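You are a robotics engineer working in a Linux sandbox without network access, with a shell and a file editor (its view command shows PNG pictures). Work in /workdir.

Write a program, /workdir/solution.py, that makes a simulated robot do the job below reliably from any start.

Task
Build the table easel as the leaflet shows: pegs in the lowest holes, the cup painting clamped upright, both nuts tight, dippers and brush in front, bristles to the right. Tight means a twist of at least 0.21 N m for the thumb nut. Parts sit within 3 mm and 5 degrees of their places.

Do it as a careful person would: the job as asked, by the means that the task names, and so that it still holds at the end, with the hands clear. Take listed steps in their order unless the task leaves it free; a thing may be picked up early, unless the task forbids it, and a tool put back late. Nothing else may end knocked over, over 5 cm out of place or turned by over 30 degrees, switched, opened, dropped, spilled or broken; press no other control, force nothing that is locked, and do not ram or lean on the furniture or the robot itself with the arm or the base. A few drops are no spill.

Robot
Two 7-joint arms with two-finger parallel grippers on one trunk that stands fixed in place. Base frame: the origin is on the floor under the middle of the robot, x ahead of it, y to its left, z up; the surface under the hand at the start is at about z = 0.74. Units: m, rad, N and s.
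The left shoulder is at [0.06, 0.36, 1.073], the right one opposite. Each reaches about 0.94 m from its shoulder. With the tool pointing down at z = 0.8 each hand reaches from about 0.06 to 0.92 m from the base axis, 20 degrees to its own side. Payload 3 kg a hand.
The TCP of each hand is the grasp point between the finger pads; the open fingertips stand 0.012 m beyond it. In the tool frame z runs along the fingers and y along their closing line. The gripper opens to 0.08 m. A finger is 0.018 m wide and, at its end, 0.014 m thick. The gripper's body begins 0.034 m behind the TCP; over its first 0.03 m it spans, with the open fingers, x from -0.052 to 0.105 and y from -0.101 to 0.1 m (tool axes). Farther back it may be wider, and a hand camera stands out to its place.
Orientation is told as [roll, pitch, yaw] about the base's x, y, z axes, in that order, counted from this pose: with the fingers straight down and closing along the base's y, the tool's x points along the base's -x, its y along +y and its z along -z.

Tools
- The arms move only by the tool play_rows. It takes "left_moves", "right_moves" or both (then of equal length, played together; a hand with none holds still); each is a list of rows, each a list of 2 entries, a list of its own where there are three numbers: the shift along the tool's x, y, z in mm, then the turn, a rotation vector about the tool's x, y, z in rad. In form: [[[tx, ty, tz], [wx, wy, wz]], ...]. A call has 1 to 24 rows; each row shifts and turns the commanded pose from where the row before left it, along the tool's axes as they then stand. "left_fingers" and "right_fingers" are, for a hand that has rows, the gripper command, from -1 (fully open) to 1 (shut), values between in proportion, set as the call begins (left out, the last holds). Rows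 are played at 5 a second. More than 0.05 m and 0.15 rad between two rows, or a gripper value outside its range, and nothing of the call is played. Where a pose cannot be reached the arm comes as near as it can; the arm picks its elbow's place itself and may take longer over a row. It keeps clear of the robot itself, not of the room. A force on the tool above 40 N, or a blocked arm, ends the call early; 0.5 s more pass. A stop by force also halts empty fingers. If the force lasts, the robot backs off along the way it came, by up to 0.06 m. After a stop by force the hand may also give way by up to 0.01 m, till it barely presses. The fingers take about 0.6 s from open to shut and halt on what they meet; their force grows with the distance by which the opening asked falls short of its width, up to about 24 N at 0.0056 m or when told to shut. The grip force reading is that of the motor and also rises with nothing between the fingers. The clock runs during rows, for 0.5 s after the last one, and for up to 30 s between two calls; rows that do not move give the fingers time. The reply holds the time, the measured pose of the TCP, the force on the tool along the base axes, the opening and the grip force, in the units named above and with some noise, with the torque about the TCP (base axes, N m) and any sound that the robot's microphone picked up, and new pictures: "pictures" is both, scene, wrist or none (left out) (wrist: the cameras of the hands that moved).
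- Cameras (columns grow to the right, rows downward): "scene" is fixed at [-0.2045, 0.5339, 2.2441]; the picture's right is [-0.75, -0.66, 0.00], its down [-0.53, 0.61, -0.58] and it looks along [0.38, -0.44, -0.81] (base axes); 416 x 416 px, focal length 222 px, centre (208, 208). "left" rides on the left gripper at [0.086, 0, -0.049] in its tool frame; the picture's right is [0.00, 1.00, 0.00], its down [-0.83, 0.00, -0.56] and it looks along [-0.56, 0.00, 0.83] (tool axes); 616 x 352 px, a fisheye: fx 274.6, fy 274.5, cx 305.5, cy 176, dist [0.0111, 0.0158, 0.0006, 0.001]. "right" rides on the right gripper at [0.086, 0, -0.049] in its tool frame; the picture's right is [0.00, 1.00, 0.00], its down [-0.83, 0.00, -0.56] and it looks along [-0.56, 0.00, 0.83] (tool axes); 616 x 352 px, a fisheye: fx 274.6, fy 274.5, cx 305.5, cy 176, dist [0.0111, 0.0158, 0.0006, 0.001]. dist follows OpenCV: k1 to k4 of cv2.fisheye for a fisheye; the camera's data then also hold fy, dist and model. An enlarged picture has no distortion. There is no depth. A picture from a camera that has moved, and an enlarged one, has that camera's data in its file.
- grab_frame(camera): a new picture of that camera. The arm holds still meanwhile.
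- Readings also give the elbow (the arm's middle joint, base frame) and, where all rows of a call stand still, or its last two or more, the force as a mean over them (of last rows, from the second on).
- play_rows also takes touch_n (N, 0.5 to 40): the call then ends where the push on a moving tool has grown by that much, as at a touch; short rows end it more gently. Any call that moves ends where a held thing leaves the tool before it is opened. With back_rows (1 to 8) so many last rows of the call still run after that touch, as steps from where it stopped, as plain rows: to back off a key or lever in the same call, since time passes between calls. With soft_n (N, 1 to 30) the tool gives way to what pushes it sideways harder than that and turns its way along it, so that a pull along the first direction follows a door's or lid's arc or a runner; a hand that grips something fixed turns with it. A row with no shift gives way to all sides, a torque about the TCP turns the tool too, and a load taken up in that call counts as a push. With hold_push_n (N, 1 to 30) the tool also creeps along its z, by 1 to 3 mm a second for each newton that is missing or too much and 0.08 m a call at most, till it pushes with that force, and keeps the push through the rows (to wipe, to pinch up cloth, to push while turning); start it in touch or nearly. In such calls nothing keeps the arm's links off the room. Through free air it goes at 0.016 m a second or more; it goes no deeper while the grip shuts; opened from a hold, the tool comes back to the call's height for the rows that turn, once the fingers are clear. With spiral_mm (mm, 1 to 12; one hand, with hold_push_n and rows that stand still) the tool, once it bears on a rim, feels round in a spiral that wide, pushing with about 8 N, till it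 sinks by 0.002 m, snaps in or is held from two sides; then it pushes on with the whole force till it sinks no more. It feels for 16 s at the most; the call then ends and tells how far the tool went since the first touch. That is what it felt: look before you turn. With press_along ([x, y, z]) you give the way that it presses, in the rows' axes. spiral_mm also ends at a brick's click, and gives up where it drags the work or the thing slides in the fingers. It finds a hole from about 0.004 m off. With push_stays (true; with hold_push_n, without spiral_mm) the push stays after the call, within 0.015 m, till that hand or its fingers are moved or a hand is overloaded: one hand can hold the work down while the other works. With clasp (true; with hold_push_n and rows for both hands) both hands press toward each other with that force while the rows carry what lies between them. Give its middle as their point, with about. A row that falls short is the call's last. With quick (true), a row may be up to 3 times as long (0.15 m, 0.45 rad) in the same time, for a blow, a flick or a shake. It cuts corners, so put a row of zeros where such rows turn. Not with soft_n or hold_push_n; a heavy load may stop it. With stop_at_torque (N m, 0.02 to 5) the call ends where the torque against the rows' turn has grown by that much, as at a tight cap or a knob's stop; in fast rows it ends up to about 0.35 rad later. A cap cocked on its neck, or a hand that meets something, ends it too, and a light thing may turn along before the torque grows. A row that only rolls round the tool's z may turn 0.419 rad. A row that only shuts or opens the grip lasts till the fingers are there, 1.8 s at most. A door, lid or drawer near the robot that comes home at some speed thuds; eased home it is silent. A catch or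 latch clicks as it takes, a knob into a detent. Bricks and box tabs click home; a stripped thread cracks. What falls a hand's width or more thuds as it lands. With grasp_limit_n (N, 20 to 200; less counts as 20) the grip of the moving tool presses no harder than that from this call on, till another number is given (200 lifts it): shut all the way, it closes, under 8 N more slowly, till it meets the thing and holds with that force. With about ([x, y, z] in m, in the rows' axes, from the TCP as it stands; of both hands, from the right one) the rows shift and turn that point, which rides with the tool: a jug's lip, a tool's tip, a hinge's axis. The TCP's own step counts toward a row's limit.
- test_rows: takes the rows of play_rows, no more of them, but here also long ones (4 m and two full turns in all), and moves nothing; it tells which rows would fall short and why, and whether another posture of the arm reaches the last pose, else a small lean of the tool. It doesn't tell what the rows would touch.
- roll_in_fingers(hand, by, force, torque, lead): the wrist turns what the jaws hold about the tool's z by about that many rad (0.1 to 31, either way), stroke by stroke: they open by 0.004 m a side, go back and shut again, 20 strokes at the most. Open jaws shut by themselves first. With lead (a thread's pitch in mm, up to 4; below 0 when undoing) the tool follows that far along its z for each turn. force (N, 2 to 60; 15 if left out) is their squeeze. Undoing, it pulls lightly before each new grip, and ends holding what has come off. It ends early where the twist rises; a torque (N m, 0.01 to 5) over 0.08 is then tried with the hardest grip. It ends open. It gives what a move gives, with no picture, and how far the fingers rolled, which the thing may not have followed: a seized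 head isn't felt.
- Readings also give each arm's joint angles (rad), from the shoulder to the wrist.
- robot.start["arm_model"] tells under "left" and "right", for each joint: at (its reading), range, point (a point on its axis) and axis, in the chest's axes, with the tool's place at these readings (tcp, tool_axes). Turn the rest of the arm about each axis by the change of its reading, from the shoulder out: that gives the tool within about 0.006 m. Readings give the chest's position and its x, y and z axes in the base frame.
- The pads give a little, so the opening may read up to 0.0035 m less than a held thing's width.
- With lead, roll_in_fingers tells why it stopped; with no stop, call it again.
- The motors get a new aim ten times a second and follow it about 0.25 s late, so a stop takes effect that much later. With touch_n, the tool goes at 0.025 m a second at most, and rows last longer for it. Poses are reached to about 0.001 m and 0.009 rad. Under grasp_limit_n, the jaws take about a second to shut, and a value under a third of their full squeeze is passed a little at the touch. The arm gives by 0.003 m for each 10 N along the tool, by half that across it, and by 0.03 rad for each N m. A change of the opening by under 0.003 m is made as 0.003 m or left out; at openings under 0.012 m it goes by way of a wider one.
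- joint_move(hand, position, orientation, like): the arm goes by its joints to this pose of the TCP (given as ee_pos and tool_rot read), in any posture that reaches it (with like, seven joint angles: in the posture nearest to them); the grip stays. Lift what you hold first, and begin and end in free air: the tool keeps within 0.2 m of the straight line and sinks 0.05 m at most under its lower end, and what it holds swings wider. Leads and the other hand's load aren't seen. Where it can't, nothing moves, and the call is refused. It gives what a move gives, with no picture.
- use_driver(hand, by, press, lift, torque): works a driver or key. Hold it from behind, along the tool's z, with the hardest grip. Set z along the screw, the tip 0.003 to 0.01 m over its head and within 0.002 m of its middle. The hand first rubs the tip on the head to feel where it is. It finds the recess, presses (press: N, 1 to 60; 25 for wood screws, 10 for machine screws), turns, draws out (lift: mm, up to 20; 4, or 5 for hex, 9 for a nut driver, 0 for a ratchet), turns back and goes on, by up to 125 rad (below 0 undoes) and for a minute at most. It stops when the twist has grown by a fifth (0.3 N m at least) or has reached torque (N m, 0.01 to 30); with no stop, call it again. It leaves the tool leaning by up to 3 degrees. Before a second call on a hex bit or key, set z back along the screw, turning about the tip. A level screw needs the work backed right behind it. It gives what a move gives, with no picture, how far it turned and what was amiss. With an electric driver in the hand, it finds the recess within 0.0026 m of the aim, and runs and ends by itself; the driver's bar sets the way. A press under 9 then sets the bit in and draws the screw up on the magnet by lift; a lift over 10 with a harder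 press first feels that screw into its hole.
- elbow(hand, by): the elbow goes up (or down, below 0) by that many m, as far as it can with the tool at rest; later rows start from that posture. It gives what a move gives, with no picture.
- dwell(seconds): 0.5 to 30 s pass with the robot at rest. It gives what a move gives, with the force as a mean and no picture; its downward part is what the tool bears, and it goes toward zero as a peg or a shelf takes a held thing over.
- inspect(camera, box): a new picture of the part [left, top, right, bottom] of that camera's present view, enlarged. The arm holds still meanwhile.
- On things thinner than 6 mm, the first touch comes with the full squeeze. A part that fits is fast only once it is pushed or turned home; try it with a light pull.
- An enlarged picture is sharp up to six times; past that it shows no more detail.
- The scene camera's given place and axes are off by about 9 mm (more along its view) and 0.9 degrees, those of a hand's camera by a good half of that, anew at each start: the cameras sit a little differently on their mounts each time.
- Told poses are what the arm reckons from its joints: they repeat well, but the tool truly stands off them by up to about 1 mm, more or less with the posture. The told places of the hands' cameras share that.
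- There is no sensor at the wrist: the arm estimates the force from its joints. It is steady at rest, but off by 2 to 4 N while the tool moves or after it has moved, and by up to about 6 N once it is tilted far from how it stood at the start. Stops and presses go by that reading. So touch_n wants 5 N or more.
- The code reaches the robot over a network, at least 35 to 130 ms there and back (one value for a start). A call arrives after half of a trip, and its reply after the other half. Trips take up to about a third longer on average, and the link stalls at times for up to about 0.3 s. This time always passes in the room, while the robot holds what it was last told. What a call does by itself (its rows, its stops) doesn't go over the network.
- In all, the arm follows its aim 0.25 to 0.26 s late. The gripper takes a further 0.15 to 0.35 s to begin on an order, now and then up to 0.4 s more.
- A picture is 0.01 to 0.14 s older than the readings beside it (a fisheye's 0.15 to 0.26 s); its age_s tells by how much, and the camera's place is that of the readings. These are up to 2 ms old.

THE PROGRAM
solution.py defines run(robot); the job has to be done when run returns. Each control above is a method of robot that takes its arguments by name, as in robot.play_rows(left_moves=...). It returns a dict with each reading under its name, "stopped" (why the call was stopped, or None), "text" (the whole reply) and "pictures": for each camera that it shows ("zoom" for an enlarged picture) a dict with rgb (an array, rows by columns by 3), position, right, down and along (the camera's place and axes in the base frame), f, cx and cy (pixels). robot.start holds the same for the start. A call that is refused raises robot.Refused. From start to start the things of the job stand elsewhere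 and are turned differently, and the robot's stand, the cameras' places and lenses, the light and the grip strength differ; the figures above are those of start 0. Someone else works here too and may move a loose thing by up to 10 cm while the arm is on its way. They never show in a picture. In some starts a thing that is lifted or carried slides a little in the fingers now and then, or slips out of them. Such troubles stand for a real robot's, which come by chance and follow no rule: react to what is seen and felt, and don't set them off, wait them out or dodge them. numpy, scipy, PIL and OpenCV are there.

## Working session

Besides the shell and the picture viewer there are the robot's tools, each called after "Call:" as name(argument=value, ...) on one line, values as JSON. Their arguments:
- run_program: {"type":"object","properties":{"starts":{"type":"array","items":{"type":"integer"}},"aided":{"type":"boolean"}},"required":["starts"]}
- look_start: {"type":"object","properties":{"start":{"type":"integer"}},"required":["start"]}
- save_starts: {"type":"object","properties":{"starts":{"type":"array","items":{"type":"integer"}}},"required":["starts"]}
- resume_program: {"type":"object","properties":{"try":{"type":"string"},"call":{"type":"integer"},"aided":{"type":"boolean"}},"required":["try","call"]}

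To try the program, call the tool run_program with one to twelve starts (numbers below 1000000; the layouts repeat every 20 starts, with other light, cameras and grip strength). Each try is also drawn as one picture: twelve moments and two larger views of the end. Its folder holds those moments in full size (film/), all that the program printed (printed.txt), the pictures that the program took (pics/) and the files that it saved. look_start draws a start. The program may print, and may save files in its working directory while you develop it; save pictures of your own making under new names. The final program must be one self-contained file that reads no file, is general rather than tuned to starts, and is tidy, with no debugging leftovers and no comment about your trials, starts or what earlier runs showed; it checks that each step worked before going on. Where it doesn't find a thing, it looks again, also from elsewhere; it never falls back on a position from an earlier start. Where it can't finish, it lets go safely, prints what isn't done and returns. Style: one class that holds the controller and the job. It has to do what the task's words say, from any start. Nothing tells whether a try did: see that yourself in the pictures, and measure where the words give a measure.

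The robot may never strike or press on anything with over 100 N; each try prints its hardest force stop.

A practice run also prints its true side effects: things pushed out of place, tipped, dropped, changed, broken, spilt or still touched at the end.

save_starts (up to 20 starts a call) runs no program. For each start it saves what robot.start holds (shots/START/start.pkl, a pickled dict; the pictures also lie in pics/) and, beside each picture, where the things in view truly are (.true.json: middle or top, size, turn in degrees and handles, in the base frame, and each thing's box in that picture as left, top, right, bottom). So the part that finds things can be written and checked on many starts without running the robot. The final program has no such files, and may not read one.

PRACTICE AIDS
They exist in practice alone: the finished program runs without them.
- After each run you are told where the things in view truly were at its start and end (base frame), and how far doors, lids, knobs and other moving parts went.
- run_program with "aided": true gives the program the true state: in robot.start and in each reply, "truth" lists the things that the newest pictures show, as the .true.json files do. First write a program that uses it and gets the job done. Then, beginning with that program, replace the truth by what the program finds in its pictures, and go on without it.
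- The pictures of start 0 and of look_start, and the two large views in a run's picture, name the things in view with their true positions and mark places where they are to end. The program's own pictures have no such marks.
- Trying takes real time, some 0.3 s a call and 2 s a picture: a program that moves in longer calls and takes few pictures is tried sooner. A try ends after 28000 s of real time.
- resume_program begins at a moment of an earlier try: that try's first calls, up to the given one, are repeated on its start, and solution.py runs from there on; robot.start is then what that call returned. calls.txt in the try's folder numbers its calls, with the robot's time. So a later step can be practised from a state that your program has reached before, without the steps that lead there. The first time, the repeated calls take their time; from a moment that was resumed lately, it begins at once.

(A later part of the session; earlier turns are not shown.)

```bash
cd /workdir; ls; wc -l src/*.py dev/*.py; cat dev/build.sh; cat src/10_geometry.py src/20_parts.py
```

```text
dev
pics
runs
shots
solution.py
src
start0
   177 src/10_geometry.py
    83 src/20_parts.py
   131 src/30_vision.py
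    47 src/31_search.py
   134 src/35_arm.py
    95 src/37_kinds.py
   437 src/50_builder.py
   127 src/60_plan.py
   163 src/62_handle.py
    96 src/64_steps.py
    16 dev/e1.py
    30 dev/e2.py
    16 dev/e3.py
    25 dev/e4.py
    23 dev/e5.py
     2 dev/ed.py
    51 dev/fake.py
    17 dev/hand.py
   113 dev/meas.py
    35 dev/off.py
    18 dev/rect.py
    18 dev/sheet.py
   119 dev/tail.py
    24 dev/v.py
     1 dev/x.py
    61 dev/xlib.py
  2059 total
#!/bin/bash
# build.sh            -> clean final file;  build.sh X.py -> with dev tail and X.py
cd /workdir
python3 - "$@" <<'P'
import glob,sys
parts={f:open(f).read() for f in sorted(glob.glob('src/*.py'))}
more=''.join(v for f,v in parts.items() if f.startswith('src/6'))
s=''.join(v for f,v in parts.items() if not f.startswith('src/6')).replace('#MORE#\n',more)
import re
s=re.sub(r'\n+(# -{60,} )',r'\n\n\n\1',s)
if len(sys.argv)>1: s+=open('dev/tail.py').read()+open('dev/'+sys.argv[1]).read()
open('solution.py','w').write(s); compile(s,'solution.py','exec')
P
import contextlib
import functools
import itertools
import time
from types import SimpleNamespace as Record

import cv2
import numpy as np
from scipy.linalg import block_diag, eigh
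from scipy.ndimage import maximum_filter1d
from scipy.optimize import least_squares
from scipy.spatial.transform import Rotation

X, Y, Z = np.eye(3)


# ---------------------------------------------------------------- poses (4 x 4, mm)

def frame(position=(0, 0, 0), turn=(0, 0, 0)):
    """A pose from a position and a rotation vector or matrix."""
    pose = np.eye(4)
    pose[:3, :3] = turn if np.ndim(turn) == 2 else Rotation.from_rotvec(turn).as_matrix()
    pose[:3, 3] = position
    return pose


def shift(x=0.0, y=0.0, z=0.0):
    return frame((x, y, z))


def spin(axis, degrees):
    return frame(turn=axis * np.radians(degrees))


def nudge(six):
    return frame(six[:3], six[3:])


def as_six(pose):
    return np.r_[pose[:3, 3], Rotation.from_matrix(pose[:3, :3]).as_rotvec()]


def inverse(pose):
    return frame(-pose[:3, :3].T @ pose[:3, 3], pose[:3, :3].T)


def adjoint(pose):
    """Turns a small motion in the pose's axes into the same motion in its parent's."""
    turn = pose[:3, :3]
    return np.block([[turn, np.cross(pose[:3, 3], turn.T).T], [np.zeros((3, 3)), turn]])


def carry(pose, points):
    return np.asarray(points, float) @ pose[:3, :3].T + pose[:3, 3]


def moved(pose, by):
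    """The pose shifted along the base axes."""
    return frame(by) @ pose


def unit(vectors):
    return vectors / (np.linalg.norm(vectors, axis=-1, keepdims=True) + 1e-12)


def heading(pose):
    """Yaw in degrees, read from the pose's y axis."""
    return np.degrees(np.arctan2(-pose[0, 1], pose[1, 1]))


def levelled(pose, height):
    return shift(*pose[:2, 3], height) @ spin(Z, heading(pose))


def angle(a, b):
    return np.degrees(np.arccos(np.clip(unit(a) @ unit(b), -1, 1)))


def wrapped(degrees):
    return (degrees + 180) % 360 - 180


def sizes(mm, degrees):
    return np.r_[np.broadcast_to(mm, 3), np.radians(np.broadcast_to(degrees, 3))]


def spread(mm, degrees, axes=np.eye(4)):
    """The covariance of a pose that errs by so much along and about the given axes (its own if left out)."""
    root = adjoint(axes) * sizes(mm, degrees)
    return root @ root.T


# ---------------------------------------------------------------- shapes

def box(x0, x1, y0, y1, z0, z1):
    return np.sort(np.array([[x0, y0, z0], [x1, y1, z1]], float), axis=0)


def corners(block):
    return np.array(list(itertools.product(*block.T)))


def around(points, margin):
    return (points[:, None] + margin * np.vstack([np.eye(3), -np.eye(3)])).reshape(-1, 3)


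def within(points, blocks):
    blocks = np.reshape(blocks, (-1, 2, 3))
    return ((points[:, None] > blocks[:, 0]) & (points[:, None] < blocks[:, 1])).all(2).any(1)


def hidden(points, eye, blocks):
    """Which points have one of the blocks between them and the eye."""
    ray = eye - points
    ray = np.where(np.abs(ray) < 1e-9, 1e-9, ray)[:, None]
    a, b = (blocks[:, 0] + 0.1 - points[:, None]) / ray, (blocks[:, 1] - 0.1 - points[:, None]) / ray
    enter, leave = np.minimum(a, b).max(2), np.maximum(a, b).min(2)
    return ((leave > np.maximum(enter, 0)) & (enter < 1)).any(1)


def line(start, end, step, normals=((0, 0, 0), (0, 0, 0))):
    """Edge samples: rows of point, tangent and the normals of the two faces that meet there."""
    start, end = np.array(start, float), np.array(end, float)
    count = max(2, int(np.linalg.norm(end - start) / step))
    points = np.linspace(start, end, count + 2)[1:-1]
    return np.stack(np.broadcast_arrays(points, unit(end - start), *np.array(normals, float)), 1)


def ring(centre, radius, face, wall=False, count=40):
    """Samples of a circle that is seen from the side `face`; with `wall` also from outside."""
    face = np.array(face, float)
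    turn = np.linspace(0, 2 * np.pi, count, endpoint=False)[:, None]
    out = np.cos(turn) * np.roll(face, 1) + np.sin(turn) * np.roll(face, 2)
    return np.stack(np.broadcast_arrays(centre + radius * out, np.cross(face, out), face,
                                        out if wall else face), 1)


def block_edges(blocks, cuts=(), step=2.5):
    """Samples of the creases of a body made of blocks with blocks cut out of it."""
    samples = []
    for block, axis, i, j in itertools.product([*blocks, *cuts], range(3), (0, 1), (0, 1)):
        ends = block.copy()
        ends[:, (axis + 1) % 3], ends[:, (axis + 2) % 3] = block[i, (axis + 1) % 3], block[j, (axis + 2) % 3]
        samples.append(line(*ends, step))
    samples = np.vstack(samples)
    filled = 0
    for a, b in itertools.product((-0.05, 0.05), repeat=2):
        probe = samples[:, 0] + a * np.roll(samples[:, 1], 1, 1) + b * np.roll(samples[:, 1], 2, 1)
        filled = filled + (within(probe, blocks) & ~within(probe, cuts))
    return samples[filled % 2 == 1]


def shape(blocks, edges, rods=(), opaque=None):
    """blocks: room taken; edges: samples; rods: (start, end, radius), seen by their outlines;
    opaque: the blocks that hide the shape's own edges."""
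    blocks = np.reshape(blocks, (-1, 2, 3))
    bounds = np.array([blocks[:, 0].min(0), blocks[:, 1].max(0)])
    return Record(blocks=blocks, edges=np.vstack(edges), rods=list(rods), bounds=bounds,
                  opaque=blocks if opaque is None else np.reshape(opaque, (-1, 2, 3)))


def seen_edges(model, eye):
    """Points and tangents of the model's edges that can be seen from the eye (model axes)."""
    edges = model.edges
    facing = np.einsum('nij,nj->ni', edges[:, 2:], unit(eye - edges[:, 0]))
    flat = (edges[:, 2] == edges[:, 3]).all(1)
    edges = [edges[(facing.max(1) > np.where(flat, 0.2, 0.05)) | ~edges[:, 2].any(1)]]
    for start, end, radius in model.rods:
        along = unit(np.subtract(end, start))
        towards = eye - start - along * ((eye - start) @ along)
        near = min(radius / np.linalg.norm(towards), 1)
        for side in (-1, 1):
            out = radius * (unit(towards) * near + side * np.cross(along, unit(towards)) * np.sqrt(1 - near ** 2))
            edges.append(line(start + out, end + out, max(0.7, np.linalg.norm(np.subtract(end, start)) / 40)))
    edges = np.vstack(edges)
    edges = edges[~hidden(edges[:, 0], eye, model.opaque)]
    return edges[:, 0], edges[:, 1]
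# ---------------------------------------------------------------- the kit
# Part axes are the easel's: x to the back, y to the left, z up, origin under the middle.

def post(radius, z0, z1):
    return box(-radius, radius, -radius, radius, z0, z1)


def make_foot():
    blocks = [box(-80, 80, 80, 120, 0, 30), box(-80, 80, -80, -120, 0, 30), box(-80, 50, -80, 80, 0, 18),
              box(-79, -55, 68, 76, 18, 39), box(-79, -55, -49, -41, 18, 39)]
    cuts = [box(26.75, 43.25, side * 87.75, side * 112.25, 4, 30) for side in (1, -1)]
    cuts += [box(-72.3, -61.7, y - 4, y + 4, 34, 39) for y in (72, -45)]
    return shape(blocks, [block_edges(blocks, cuts)] + [ring((-30, y, 18), 18.9, Z) for y in (40, -40)])


def make_upright():
    shaft, core = box(-7.8, 7.8, -11.8, 11.8, 4.2, 210.8), box(-6.2, 6.2, -10.2, 10.2, 0, 215)
    ends = block_edges([core], step=1.5)
    holes = [ring((8 * side, 0, z), 3.9, side * X) for side in (1, -1) for z in (45, 70, 95)]
    return shape([box(-8, 8, -12, 12, 0, 215), post(3, 215, 243)], [block_edges([shaft]), ends[ends[:, 1, 2] == 0], *holes],
                 rods=[(216 * Z, 241 * Z, 2.9)], opaque=[shaft, core])


def make_bar(width, height, holes_at, groove):
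    body = box(-width / 2, width / 2, -122, 122, 0, height)
    holes = [box(holes_at - 8.55, holes_at + 8.55, side * 87.45, side * 112.55, 0, height) for side in (1, -1)]
    return shape([body], [block_edges([body], holes + [groove])])


def make_rail():
    body = box(-12, 12, -118, 118, 0, 12)
    holes = [ring((0, y, 6 + 6 * side), 3.5, side * Z, count=24) for y in (100, -100) for side in (1, -1)]
    return shape([body], [block_edges([body]), *holes])


def make_painting():
    body = box(-2, 2, -90, 90, 0, 130)
    return shape([body], [block_edges([body])])


def make_peg():
    return shape([box(-18, 0, -7, 7, -7, 7), box(0, 20, -3.5, 3.5, -3.5, 3.5)],
                 [ring((-18, 0, 0), 6, -X), ring((0, 0, 0), 7, X, True), ring((20, 0, 0), 2.4, X, True, 16)],
                 rods=[(-17 * X, -0.5 * X, 7), (0.5 * X, 18.5 * X, 3.5)],
                 opaque=[box(-18, 0, -5, 5, -5, 5), box(-17, -1, -6.6, 6.6, -2, 2), box(-17, -1, -2, 2, -6.6, 6.6)])


def make_washer():
    return shape([post(11, 0, 3)], [ring(3 * Z, 11, Z, True, 60), ring(0 * Z, 11, -Z, True, 60),
                                    ring(3 * Z, 3.6, Z, count=20)], opaque=[])


def make_nut():
    return shape([post(14, 6, 16), post(8, 0, 6)],
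                 [ring(16 * Z, 13, Z, True, 60), ring(6 * Z, 13.8, -Z, True, 60), ring(16 * Z, 3.15, Z, count=20)],
                 rods=[(7 * Z, 15 * Z, 13.8)], opaque=[])


def make_dipper():
    return shape([post(18, 0, 30)], [ring(30 * Z, 18, Z, True, 60), ring(30 * Z, 16.5, Z, count=60),
                                     ring(0 * Z, 18, -Z, True, 60)], rods=[(Z, 29 * Z, 18)], opaque=[])


def make_brush():
    ends = [line((-5, -110, 0), (5, -110, 0), 1), line((-4, -52, 4), (4, -52, 4), 1),
            line((-5, -94, 2), (5, -94, 2), 1), line((-2, 110, 0), (2, 110, 0), 1)]
    return shape([box(-5.5, 5.5, -110, 110, -4.5, 4.5)], ends, opaque=[],
                 rods=[(-50 * Y, 20 * Y, 4.5), (20 * Y, 90 * Y, 4.5)])


def make_tray():
    """The mat and the holders on it; the origin lies on the mat under the painting."""
    mat = box(-285, 35, -130, 730, -12, 0)
    holders = [box(-14, 14, -35, 35, 0, 21.5), box(-30, 10, 530, 690, 0, 28),
               *(box(-85, -63, y - 12, y + 12, 0, 24) for y in (40, 100)),
               *(box(-265, -235, y - 4, y + 4, 0, 17) for y in (100, -30))]
    return shape([mat, *holders], [block_edges([mat], step=8), block_edges(holders)])


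FOOT, UPRIGHT, PEG, PAINTING, RAIL = make_foot(), make_upright(), make_peg(), make_painting(), make_rail()
LEDGE = make_bar(54, 22, 11, box(-10.5, -1.5, -92.5, 92.5, 4, 22))
CLAMP = make_bar(49, 18, 8.5, box(-20, 0, -122, 122, 0, 6))
WASHER, NUT, DIPPER, BRUSH, TRAY = make_washer(), make_nut(), make_dipper(), make_brush(), make_tray()
```

```bash
cd /workdir; cat src/30_vision.py src/31_search.py
```

```text
# ---------------------------------------------------------------- pictures

def project(view, points):
    """Pixels of points given in the camera's axes."""
    if view.dist is None:
        flat = points[..., :2] / np.maximum(points[..., 2:], 1e-3)
    else:
        radius = np.linalg.norm(points[..., :2], axis=-1, keepdims=True) + 1e-9
        off_axis = np.arctan2(radius, points[..., 2:])
        flat = points[..., :2] / radius * off_axis * np.polyval([*view.dist[::-1], 1], off_axis ** 2)
    return flat * view.f + view.centre


def in_picture(view, pixels, border=3):
    return ((pixels > border) & (pixels < np.array(view.image.shape[1::-1]) - 1 - border)).all(-1)


def coarser(view, point, most=2.5):
    """The view with no more than so many pixels to a millimetre at the point: knurls and threads then blur into lines."""
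    scale = most * np.linalg.norm(point - view.camera[:3, 3]) / view.f
    if scale < 1:
        view.image = cv2.resize(view.image, None, fx=scale, fy=scale, interpolation=cv2.INTER_AREA)
        view.f, view.centre = view.f * scale, (view.centre + 0.5) * scale - 0.5
    return view


def sample(image, pixels):
    pixels = pixels.astype(np.float32)
    return cv2.remap(image, pixels[..., 0], pixels[..., 1], cv2.INTER_LINEAR, borderMode=cv2.BORDER_REPLICATE)


def outline(model, pose, view, cover):
    """The model's edges in a view: pixels, normals, how far a change of pose moves each, and their points.
    cover: (pose, blocks) of what may stand in front."""
    eye = view.camera[:3, 3]
    points, tangents = seen_edges(model, carry(inverse(pose), eye))
    to_camera = inverse(view.camera) @ pose
    free = in_picture(view, project(view, carry(to_camera, points))) & (carry(to_camera, points)[:, 2] > 10)
    for place, blocks in [view.hand, *cover]:
        free &= ~hidden(carry(inverse(place) @ pose, points), carry(inverse(place), eye), blocks)
    points, tangents = points[free], tangents[free]
    pixels = project(view, carry(to_camera, points))

    def flow(motion):
        return (project(view, carry(to_camera, points + 1e-3 * motion)) - pixels) / 1e-3

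    normals = unit(flow(tangents))[:, ::-1] * (1, -1)
    motions = [X, Y, Z] + [np.cross(axis, points) for axis in (X, Y, Z)]
    return pixels, normals, np.stack([(flow(motion) * normals).sum(1) for motion in motions], 1), points


def edge_profile(view, pixels, normals, reach):
    """Edge strength (0 to 1) at the crests along each normal, in half pixels from -reach to reach,
    and the exact offset of each crest."""
    steps = np.arange(-2 * reach - 2, 2 * reach + 3) / 2
    across = pixels[:, None] + normals[:, None] * steps[:, None]
    colour = np.mean([sample(view.image, across + k * (normals[:, None, ::-1] * (1, -1))) for k in (-2, -1, 0, 1, 2)], 0)
    slope = np.linalg.norm(colour[:, 2:] - colour[:, :-2], axis=2)
    before, here, after = slope[:, :-2], slope[:, 1:-1], slope[:, 2:]
    crest = (here >= before) & (here > after) & (here > 0.45 * maximum_filter1d(here, 11, axis=1))
    offset = steps[2:-2] + 0.25 * (before - after) / np.minimum(before - 2 * here + after, -1e-6)
    return np.where(crest, here ** 2 / (here ** 2 + view.grain ** 2), 0), offset


def widened(strength, offset, width):
    """For each place along the normals: the support of the best crest nearby, and where that lies."""
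    count = strength.shape[1]
    support, target = np.zeros_like(strength), np.zeros_like(strength)
    for k in range(-min(int(5 * width), count - 1), min(int(5 * width), count - 1) + 1):
        to, source = slice(max(0, -k), count - max(0, k)), slice(max(0, k), count - max(0, -k))
        value = strength[:, source] * np.exp(-0.5 * (k / 2 / width) ** 2)
        better = value > support[:, to]
        support[:, to][better], target[:, to][better] = value[better], offset[:, source][better]
    return support, target


def fit(model, guess, views, doubt, cover=(), search=True):
    """Lay the model on the edges in the views. guess and doubt (see spread) are the prior.
    Gives the pose, the share of its edges that were found, their points, and what they tell about
    the change from the guess (as information and evidence)."""
    rng = np.random.default_rng(0)
    state, prior, root = np.zeros(6), np.linalg.inv(doubt), np.linalg.cholesky(doubt)
    for stage in range(0 if search else 2, 5):
        parts = [(view, *outline(model, guess @ nudge(state), view, cover)) for view in views]
        parts = [part for part in parts if len(part[1])]
        if sum(len(part[1]) for part in parts) < 12:
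            return Record(pose=guess, score=0.0, points=[])
        if stage < 2:
            thin = max(1, sum(len(part[1]) for part in parts) // 300)
            parts = [(view, *(column[::thin] for column in rest)) for view, *rest in parts]
        gain = np.vstack([part[3] for part in parts])
        scatter = np.percentile(np.linalg.norm(gain @ root, axis=1), 80)
        reach = int(np.clip((2.5, 0.8, 0, 0, 0)[stage] * scatter, 5, 90))
        strength, offset = map(np.vstack, zip(*(edge_profile(*part[:3], reach) for part in parts)))
        rows = np.arange(len(gain))

        def look_up(tables, changes):
            place = np.rint(2 * (changes @ gain.T + reach)).astype(int)
            inside = (place >= 0) & (place <= 4 * reach)
            return [table[rows, np.clip(place, 0, 4 * reach)] * inside for table in tables]

        def merit(support, changes):
            return look_up([support], changes)[0].mean(1) - 0.004 * ((state + changes) @ prior * (state + changes)).sum(1)

        changes, widths = np.zeros((1, 6)), [1.5, 1.0] if stage == 2 else [0.8]
        if stage < 2:
            widths = np.geomspace(max(1.5, reach / 10), 1.0, 4)
            changes = np.vstack([changes, rng.normal(size=(4000, 6)) @ root.T * (1.1, 0.35)[stage]])
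        for width, keep in zip(widths, (150, 60, 20, 8)):
            support, target = widened(strength, offset, width)
            changes = changes[np.argsort(-merit(support, changes))[:keep]]
            for _ in range(3):
                weight, aim = look_up([support, target], changes)
                weight = weight / width ** 2
                information = np.einsum('hn,ni,nj->hij', weight, gain, gain, optimize=True) + prior
                changes = np.linalg.solve(information, ((weight * aim) @ gain - prior @ state)[..., None])[..., 0]
        best = np.argmax(merit(support, changes))
        state = state + changes[best]
    found = look_up([support], changes)[0][best]
    normals = np.vstack([part[2] for part in parts])
    least = eigh((normals.T * found) @ normals + np.eye(2), normals.T @ normals + 2 * np.eye(2), eigvals_only=True)[0]
    return Record(pose=guess @ nudge(state), mean=found.mean(), least=least, score=(found.mean() + least) / 2, points=np.vstack([part[4] for part in parts]),
                  information=information[best] - prior, evidence=information[best] @ state)


def left_after(doubt, eyes, point):
    """What is left of the doubt (3 x 3) about a point once it has been seen from one of the eyes."""
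    rays = (point - eyes)[..., None]
    square = (rays ** 2).sum(-2, keepdims=True)
    across = np.eye(3) - rays * rays.swapaxes(-1, -2) / square
    return np.linalg.inv(np.linalg.inv(doubt) + (1000 ** 2 * across + 70 ** 2 * np.eye(3)) / square)


def edge_maps(view, low, size, cell, height, slack):
    """Seen from above on a level at that height: where edges of each of 8 directions run."""
    grid = np.stack(np.broadcast_arrays(*np.meshgrid(*(low[i] + cell * np.arange(size[i]) for i in (0, 1)),
                                                     indexing='ij'), height), -1)
    pixels = project(view, carry(inverse(view.camera), grid))
    plan = cv2.GaussianBlur(sample(view.image, pixels), (0, 0), 0.7)
    dx, dy = np.gradient(plan, axis=(0, 1))
    cosine, sine = (dx * dx - dy * dy).sum(2), 2 * (dx * dy).sum(2)
    power = np.hypot(cosine, sine) + (0.6 * view.grain) ** 2
    seen, maps = in_picture(view, pixels), []
    for twice in np.arange(8) * np.pi / 4:
        match = np.clip(-(cosine * np.cos(twice) + sine * np.sin(twice)) / power, 0, 1) ** 3
        match = cv2.dilate(match.astype(np.float32), np.ones((slack, slack)))
        maps.append(np.where(seen, match - 0.5 * cv2.blur(match, (15, 15)), 0.15).astype(np.float32))
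    return maps


def search(model, rest, yaws, view, centre, reach, count=6):
    """Likely poses of a model that lies as `rest`, turned by one of the yaws, within reach (x, y) of centre."""
    radius = np.linalg.norm(carry(rest, corners(model.bounds))[:, :2], axis=1).max()
    cell = 2.0 if radius > 60 else 0.8
    rim, span = int(radius / cell) + 2, (np.broadcast_to(reach, 2) / cell).astype(int) * 2
    low, maps = centre[:2] - (span / 2 + rim) * cell, {}
    best, best_yaw = np.zeros(span // 2, np.float32), np.zeros(span // 2)
    for yaw in yaws:
        pose = spin(Z, yaw) @ rest
        points, tangents = seen_edges(model, carry(inverse(moved(pose, centre * (1, 1, 0))), view.camera[:3, 3]))
        points, tangents = carry(pose, points), tangents @ pose[:3, :3].T
        level = np.flatnonzero(np.abs(tangents[:, 2]) < 0.5)
        along = np.abs(tangents[level] @ pose[:3, 1]) > 0.7
        level = np.hstack([group[::len(group) // 80 + 1] for group in (level[along], level[~along])])
        total = np.zeros_like(best)
        for (x, y, z), tangent in zip(points[level], tangents[level]):
            layer = round(z / (2 * cell)) * 2 * cell
            if layer not in maps:
                maps[layer] = edge_maps(view, low, span + 2 * rim, cell, layer, 3)
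            i, j = rim + round(x / cell), rim + round(y / cell)
            direction = round(np.arctan2(tangent[1], tangent[0]) * 8 / np.pi) % 8
            total += maps[layer][direction][i:i + span[0]:2, j:j + span[1]:2]
        total /= max(len(level), 1)
        best_yaw[total > best] = yaw
        best = np.maximum(best, total)
    peaks = np.argwhere(best == cv2.dilate(best, np.ones((5, 5))))
    peaks = peaks[np.argsort(-best[tuple(peaks.T)])[:count]]
    return [shift(*(low + (rim + 2 * peak) * cell)) @ spin(Z, best_yaw[tuple(peak)]) @ rest for peak in peaks]
```

```bash
cd /workdir; cat src/35_arm.py src/37_kinds.py
```

```text
# ---------------------------------------------------------------- the arm and its room

HANDS = ('left', 'right')
OTHER = {'left': 'right', 'right': 'left'}
DOWN = spin(Y, 180)
OPEN = 80.0
HAND_BLOCKS = np.array([box(-21, 21, -102, 102, -60, -34), box(-30, 30, -102, 102, -106, -60),
                        box(-52, -20, -17, 17, -82, -46), box(20, 85, -6, 6, -100, -66),
                        box(-45, 45, -35, 35, -170, -105), box(-30, 30, -95, 95, -150, -106)])
CAMERA_MOUNT, CAMERA_BLOCKS = shift(90, 0, -65.5) @ spin(Y, -34), np.array([box(-13, 13, -13, 13, -13, 13)])
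WRIST_BLOCKS = np.array([box(-46, 46, -46, 46, -90, 50), box(46, 136, -52, 52, -50, 48)])
FOREARM_BLOCKS = np.array([box(-60, 60, -60, 60, 100, 440), box(-55, 55, 30, 120, -55, 200)])


def finger_blocks(opening):
    return np.array([box(-half, half, side * opening / 2, side * (opening / 2 + thick), z0, z1) for side in (1, -1)
                     for half, thick, z0, z1 in ((9, 14, -8, 12), (10.5, 22, -20, -8), (10.5, 27, -34, -20))])


def frames(origins, x_axes, z_axes):
    poses = np.tile(np.eye(4), (len(origins), 1, 1))
    poses[:, :3] = np.stack([x_axes, np.cross(z_axes, x_axes), z_axes, origins], 2)
    return poses


def posture(arm, positions, directions):
    """How the arm stands, elbow up, with the tool at these positions and pointing in these directions."""
    flange = positions - 207 * directions
    side = unit(np.cross(Z, flange - arm.shoulder))
    back = unit(np.cross(side, directions))
    wrist = flange + 88 * back
    span = np.linalg.norm(wrist - arm.shoulder, axis=1, keepdims=True)
    out = (wrist - arm.shoulder) / span
    ahead = (span ** 2 + 327 ** 2 - 393 ** 2) / (2 * span)
    elbow = arm.shoulder + ahead * out + np.sqrt(np.maximum(327 ** 2 - ahead ** 2, 0)) * np.cross(out, side)
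    forearm = unit(wrist - elbow)
    bend = np.degrees(np.arctan2(-(forearm * back).sum(1), (forearm * directions).sum(1))) - 12
    return Record(side=side, back=back, span=span[:, 0], bend=bend, lean=np.abs((directions * side).sum(1)),
                  wrist=frames(flange, back, directions), forearm=frames(wrist, unit(np.cross(side, forearm)), -forearm))


def twist(arm, tools):
    """The last joint's angle in degrees, counted from the middle of its range."""
    back = posture(arm, tools[:, :3, 3], tools[:, :3, 2]).back
    turn = np.arctan2((back * tools[:, :3, 1]).sum(1), (back * tools[:, :3, 0]).sum(1))
    return wrapped(np.degrees(turn) - arm.middle)


def strain(arm, tools):
    """How awkward tool poses are for the arm: 0 at ease, 1 at the limit."""
    stance = posture(arm, tools[:, :3, 3], tools[:, :3, 2])
    return np.max([(stance.span - 660) / 48, (330 - stance.span) / 60, (10 - stance.bend) / 30,
                   (stance.bend - 120) / 30, (stance.lean - 0.3) / 0.45, (np.abs(twist(arm, tools)) - 125) / 30,
                   (0.6 + tools[:, 2, 2]) / 0.4, np.zeros(len(tools))], 0)


def forward(arm, joints):
    """For rows of joint angles: the tool poses, and how each joint moves them (by 300 mm and rad)."""
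    poses, lines = np.tile(np.eye(4), (len(joints), 1, 1)), []
    for point, axis, change in zip(arm.points, arm.axes, (joints - arm.joints).T):
        lines.append((poses[:, :3, :3] @ point + poses[:, :3, 3], poses[:, :3, :3] @ axis))
        turn = np.tile(np.eye(4), (len(joints), 1, 1))
        turn[:, :3, :3] = Rotation.from_rotvec(np.outer(change, axis)).as_matrix()
        poses = poses @ frame(point) @ turn @ frame(-point)
    poses = poses @ arm.first
    return poses, np.stack([np.hstack([np.cross(axis, poses[:, :3, 3] - point) / 300, axis]) for point, axis in lines], 2)


def joints_for(arm, tools):
    """The joint angles, elbow up, that put the tool at each of the poses."""
    out = tools[:, :3, 3] - 207 * tools[:, :3, 2] - arm.shoulder
    joints = np.tile([0, 0.3, 0, 1.9, 0, 1.0, 0], (len(tools), 1))
    joints[:, 0] = np.arctan2(out[:, 1], out[:, 0]) * np.sign(arm.axes[0, 2])
    joints[:, 6] = np.radians(twist(arm, tools) + arm.middle) * arm.sense
    for _ in range(25):
        poses, gains = forward(arm, joints)
        turn = Rotation.from_matrix(tools[:, :3, :3] @ poses[:, :3, :3].swapaxes(1, 2)).as_rotvec()
        upright = -joints * (0, 0, 0.5, 0, 0.15, 0, 0)
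        error = np.hstack([(tools - poses)[:, :3, 3] / 300, turn]) - (gains @ upright[..., None])[..., 0]
        change = upright + (np.linalg.pinv(gains) @ error[..., None])[..., 0]
        joints += change / np.maximum(1, np.abs(change).max(1, keepdims=True) / 0.3)
    return joints


def glide(start, end, step):
    """Poses from start to end, which differ in position only."""
    return np.linspace(start, end, int(np.linalg.norm(end - start) / step) + 2)


def rows_through(start, legs):
    """Rows for play_rows that lead from start through legs of (pose, longest step)."""
    rows = []
    for end, step in legs:
        turn = as_six(inverse(start) @ end)[3:]
        count = int(max(np.linalg.norm((end - start)[:3, 3]) / step, np.linalg.norm(turn) / 0.145)) + 1
        stride = start[:3, :3].T @ (end - start)[:3, 3] / count
        rows += [[Rotation.from_rotvec(-turn * k / count).apply(stride).tolist(), (turn / count).tolist()]
                 for k in range(count)]
        start = end
    return rows


def solids(poses, blocks, margin=0.0):
    """Blocks placed at poses: for each its centre, its three axes and its half sizes."""
    poses = np.reshape(poses, (-1, 1, 4, 4))
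    placed = np.empty((len(poses), len(blocks), 5, 3))
    placed[:, :, 1:4] = poses[..., :3, :3].swapaxes(-1, -2)
    placed[:, :, 0] = np.einsum('pbij,bi->pbj', placed[:, :, 1:4], blocks.mean(1)) + poses[..., :3, 3]
    placed[:, :, 4] = (blocks[:, 1] - blocks[:, 0]) / 2 + margin
    return placed


def arm_solids(arm, tools, margin=0.0):
    stance, inward = posture(arm, tools[:, :3, 3], tools[:, :3, 2]), np.diag([1, -np.sign(arm.middle), 1, 1])
    return np.hstack([solids(tools, HAND_BLOCKS, margin), solids(tools @ CAMERA_MOUNT, CAMERA_BLOCKS, margin),
                      solids(stance.wrist, WRIST_BLOCKS, margin), solids(stance.forearm @ inward, FOREARM_BLOCKS, margin)])


def clearance(moving, fixed, plenty=40.0):
    """For each set of moving solids, the least gap to the fixed ones (negative where they overlap)."""
    def half_extent(items, axes):
        return np.einsum('nai,ni->na', np.abs(axes @ items[:, 1:4].swapaxes(1, 2)), items[:, 4])

    flat = moving.reshape(-1, 5, 3)
    apart = np.abs(flat[:, None, 0] - fixed[:, 0]) - half_extent(flat, np.eye(3))[:, None] - half_extent(fixed, np.eye(3))
    i, j = np.nonzero(apart.max(2) < plenty)
    a, b = flat[i], fixed[j]
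    axes = np.hstack([a[:, 1:4], b[:, 1:4], unit(np.cross(a[:, 1:4, None], b[:, None, 1:4]) + 1e-6).reshape(-1, 9, 3)])
    gaps = np.abs(np.einsum('nai,ni->na', axes, b[:, 0] - a[:, 0])) - half_extent(a, axes) - half_extent(b, axes)
    least = np.full(len(flat), plenty)
    np.minimum.at(least, i, gaps.max(1))
    return least.reshape(moving.shape[:2]).min(1)


# ---------------------------------------------------------------- how each part is handled

def grips(points, width, yaws, pitches, depth=0.0, gaps=(6,), cost=0.0, rolls=(0,)):
    """Tool poses in a part's axes; of each list the first is liked best.
    depth: how far beyond the TCP the point lies; gaps: the play of each open finger."""
    return [Record(pose=shift(*point) @ spin(Z, yaw) @ spin(X, roll) @ spin(Y, -pitch) @ DOWN @ shift(z=-depth),
                   width=width, opening=width + 2 * gap, depth=depth,
                   cost=cost + abs(pitch - pitches[0]) / 10 + abs(roll - rolls[0]) / 10 + gaps[0] - gap
                   + np.linalg.norm(np.subtract(point, points[0])) / 20)
            for point, yaw, pitch, roll, gap in itertools.product(points, yaws, pitches, rolls, gaps)]


def bar_grips(width, heights):
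    return [grip for height in heights for grip in
            grips([(0, y, height) for y in (0, 15, -15, 28, -28)], width, (90, -90), (0, 10, -10, 20, -20),
                  gaps=(6, 3), cost=height - heights[0])]


def turns(axis, step):
    return [spin(axis, degrees) for degrees in range(0, 360, step)]


def pair(x, y, z):
    return [(x, y, z), (x, -y, z)]


def kind(model, holds, joints, alike=(np.eye(4),), rests=(np.eye(4),), draw=20 * Z, leans=(0,), **seating):
    """joints: the points where it meets what carries it; alike: turns that leave it the same;
    rests: how it can lie on a level; draw: its way out of its holder;
    leans: by how many degrees the fingers may be askew when they take it; seating: see target."""
    return Record(model=model, grips=holds, joints=np.array(joints, float), alike=np.array(alike), rests=rests,
                  draw=draw, leans=leans, seating=seating)


KINDS = {
    'foot': kind(FOOT, grips([(-30, 0, 21)], 47, (0, 180), (0, 10, -10, 20, -20), gaps=(7,))
                 + grips([(19.5, 40, 17), (19.5, -40, 17)], 63, (90, -90), (0, 10, -10, 20, -20), cost=3),
                 pair(35, 100, 31)),
    'upright': kind(UPRIGHT, grips([(0, 0, 200)], 24, (0,), (45, 40, 50, 35, 55), gaps=(8,)),
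                    pair(-8, 12, 0) + pair(8, 12, 0), turns(Z, 180), draw=36 * Z, press=26, slack=12),
    'peg': kind(PEG, grips([(-20, 0, 0), (-18, 0, 0)], 14, (0,), (23, 21, 25), depth=6), pair(18, 3, 0), turns(X, 5), draw=-23 * X,
                short=shift(5) @ spin(Y, -3) @ shift(-14.5), press=0),
    'ledge': kind(LEDGE, bar_grips(54, (16, 25.5)), pair(11, 100, 0)),
    'painting': kind(PAINTING, grips([(0, y, 123) for y in (0, 15, -15, 30, -30)], 4, (90, -90),
                                     (0, 10, -10, 20, -20), depth=5, gaps=(8,)),
                     pair(0, 88, 0), draw=32 * Z, leans=range(-20, 21, 4), short=spin(Y, -1)),
    'clamp': kind(CLAMP, bar_grips(49, (15, 25)), pair(8.5, 100, 0), slack=8),
    'rail': kind(RAIL, bar_grips(24, (14.5,)), pair(0, 100, 0), turns(Z, 180)),
    'washer': kind(WASHER, grips([(0, 0, 1.5)], 22, (0,), (10, 0, 20, 30), depth=8), [(0, 0, 0)], turns(Z, 15),
                   short=shift(z=6), press=0),
    'nut': kind(NUT, grips([(0, 0, 11)], 28, (0,), (0,), depth=5) + grips([(0, 0, 11)], 28, (0,), (15, 25, 35), depth=7, cost=2),
                [(0, 0, 0)], turns(Z, 15),
                short=shift(z=6), slack=3),
    'dipper': kind(DIPPER, grips([(0, 0, 25)], 36, (0,), (20, 15, 25, 30), depth=5, gaps=(5, 3)),
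                   pair(-13, 13, 0) + pair(13, 13, 0), turns(Z, 15)),
    'brush': kind(BRUSH, grips([(0, y, 0) for y in (-5, 10, -20)], 9, (90, -90), (0,), depth=7, gaps=(5,),
                               rolls=(0, 24, -24, 27, -27)), [(0, 72, 0), (0, -45, 0), (0, -110, 0)]),
}


def target(on, seat, entry, short=np.eye(4), press=7.0, slack=2.0):
    """on: the parts that are to carry a thing; seat: its place on them; short: where it is let go, counted from there;
    entry: from that to where it first meets them; press: the force that seats it; slack: how far short it may stop."""
    return Record(on=on, seat=seat, entry=entry, short=short, press=press, slack=slack)


def step(name, on, seat, entry, holder=None, loose=None):
    """holder: the part's place in a holder of the tray; loose: roughly where on the tray to search for it."""
    sort = KINDS[name.split()[-1]]
    return Record(name=name, kind=sort, holder=holder, loose=loose, **vars(target(on, shift(*seat), entry, **sort.seating)))


UPRIGHTS = ('right upright', 'left upright')
LEAFLET = [
    step('foot', (), (0, 0, 0), 4 * Z),
    step('right upright', ('foot',), (35, -100, 4), 26 * Z, holder=shift(-10, 560, 4)),
    step('left upright', ('foot',), (35, 100, 4), 26 * Z, holder=shift(-10, 660, 4)),
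    step('right peg', ('right upright',), (-8, 0, 45), -10.5 * X, holder=shift(-84, 100, 16) @ spin(Y, -3)),
    step('left peg', ('left upright',), (-8, 0, 45), -10.5 * X, holder=shift(-84, 40, 16) @ spin(Y, -3)),
    step('ledge', UPRIGHTS, (-11, 0, 52), 191 * Z, loose=(-220, 590)),
    step('painting', ('ledge',), (-6, 0, 4), 18 * Z, holder=shift(0, 0, 0)),
    step('clamp', UPRIGHTS, (-8.5, 0, 178), 65 * Z, loose=(-150, 590)),
    step('rail', UPRIGHTS, (0, 0, 215), 28 * Z, loose=(-100, 590)),
    step('right washer', ('right upright',), (0, 0, 227), 10 * Z, holder=shift(-85, -30, 10)),
    step('left washer', ('left upright',), (0, 0, 227), 10 * Z, holder=shift(-85, -90, 10)),
    step('right nut', ('right upright',), (0, 0, 230), 7 * Z, loose=(-170, 70)),
    step('left nut', ('left upright',), (0, 0, 230), 7 * Z, loose=(-170, 70)),
    step('right dipper', ('foot',), (-30, -40, 6), 12 * Z, loose=(-170, -60)),
    step('left dipper', ('foot',), (-30, 40, 6), 12 * Z, loose=(-170, -60)),
    step('brush', ('foot',), (-67, 0, 38.5), 5 * Z, holder=shift(-250, 10, 16.5)),
]
ROOM_BLOCKS = np.array([box(-420, 600, -700, 1300, -60, -11), box(60, 600, 100, 1000, -11, 130),
                        box(100, 600, 350, 1000, 0, 330), box(-1000, 600, 900, 1000, -60, 900)])
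```

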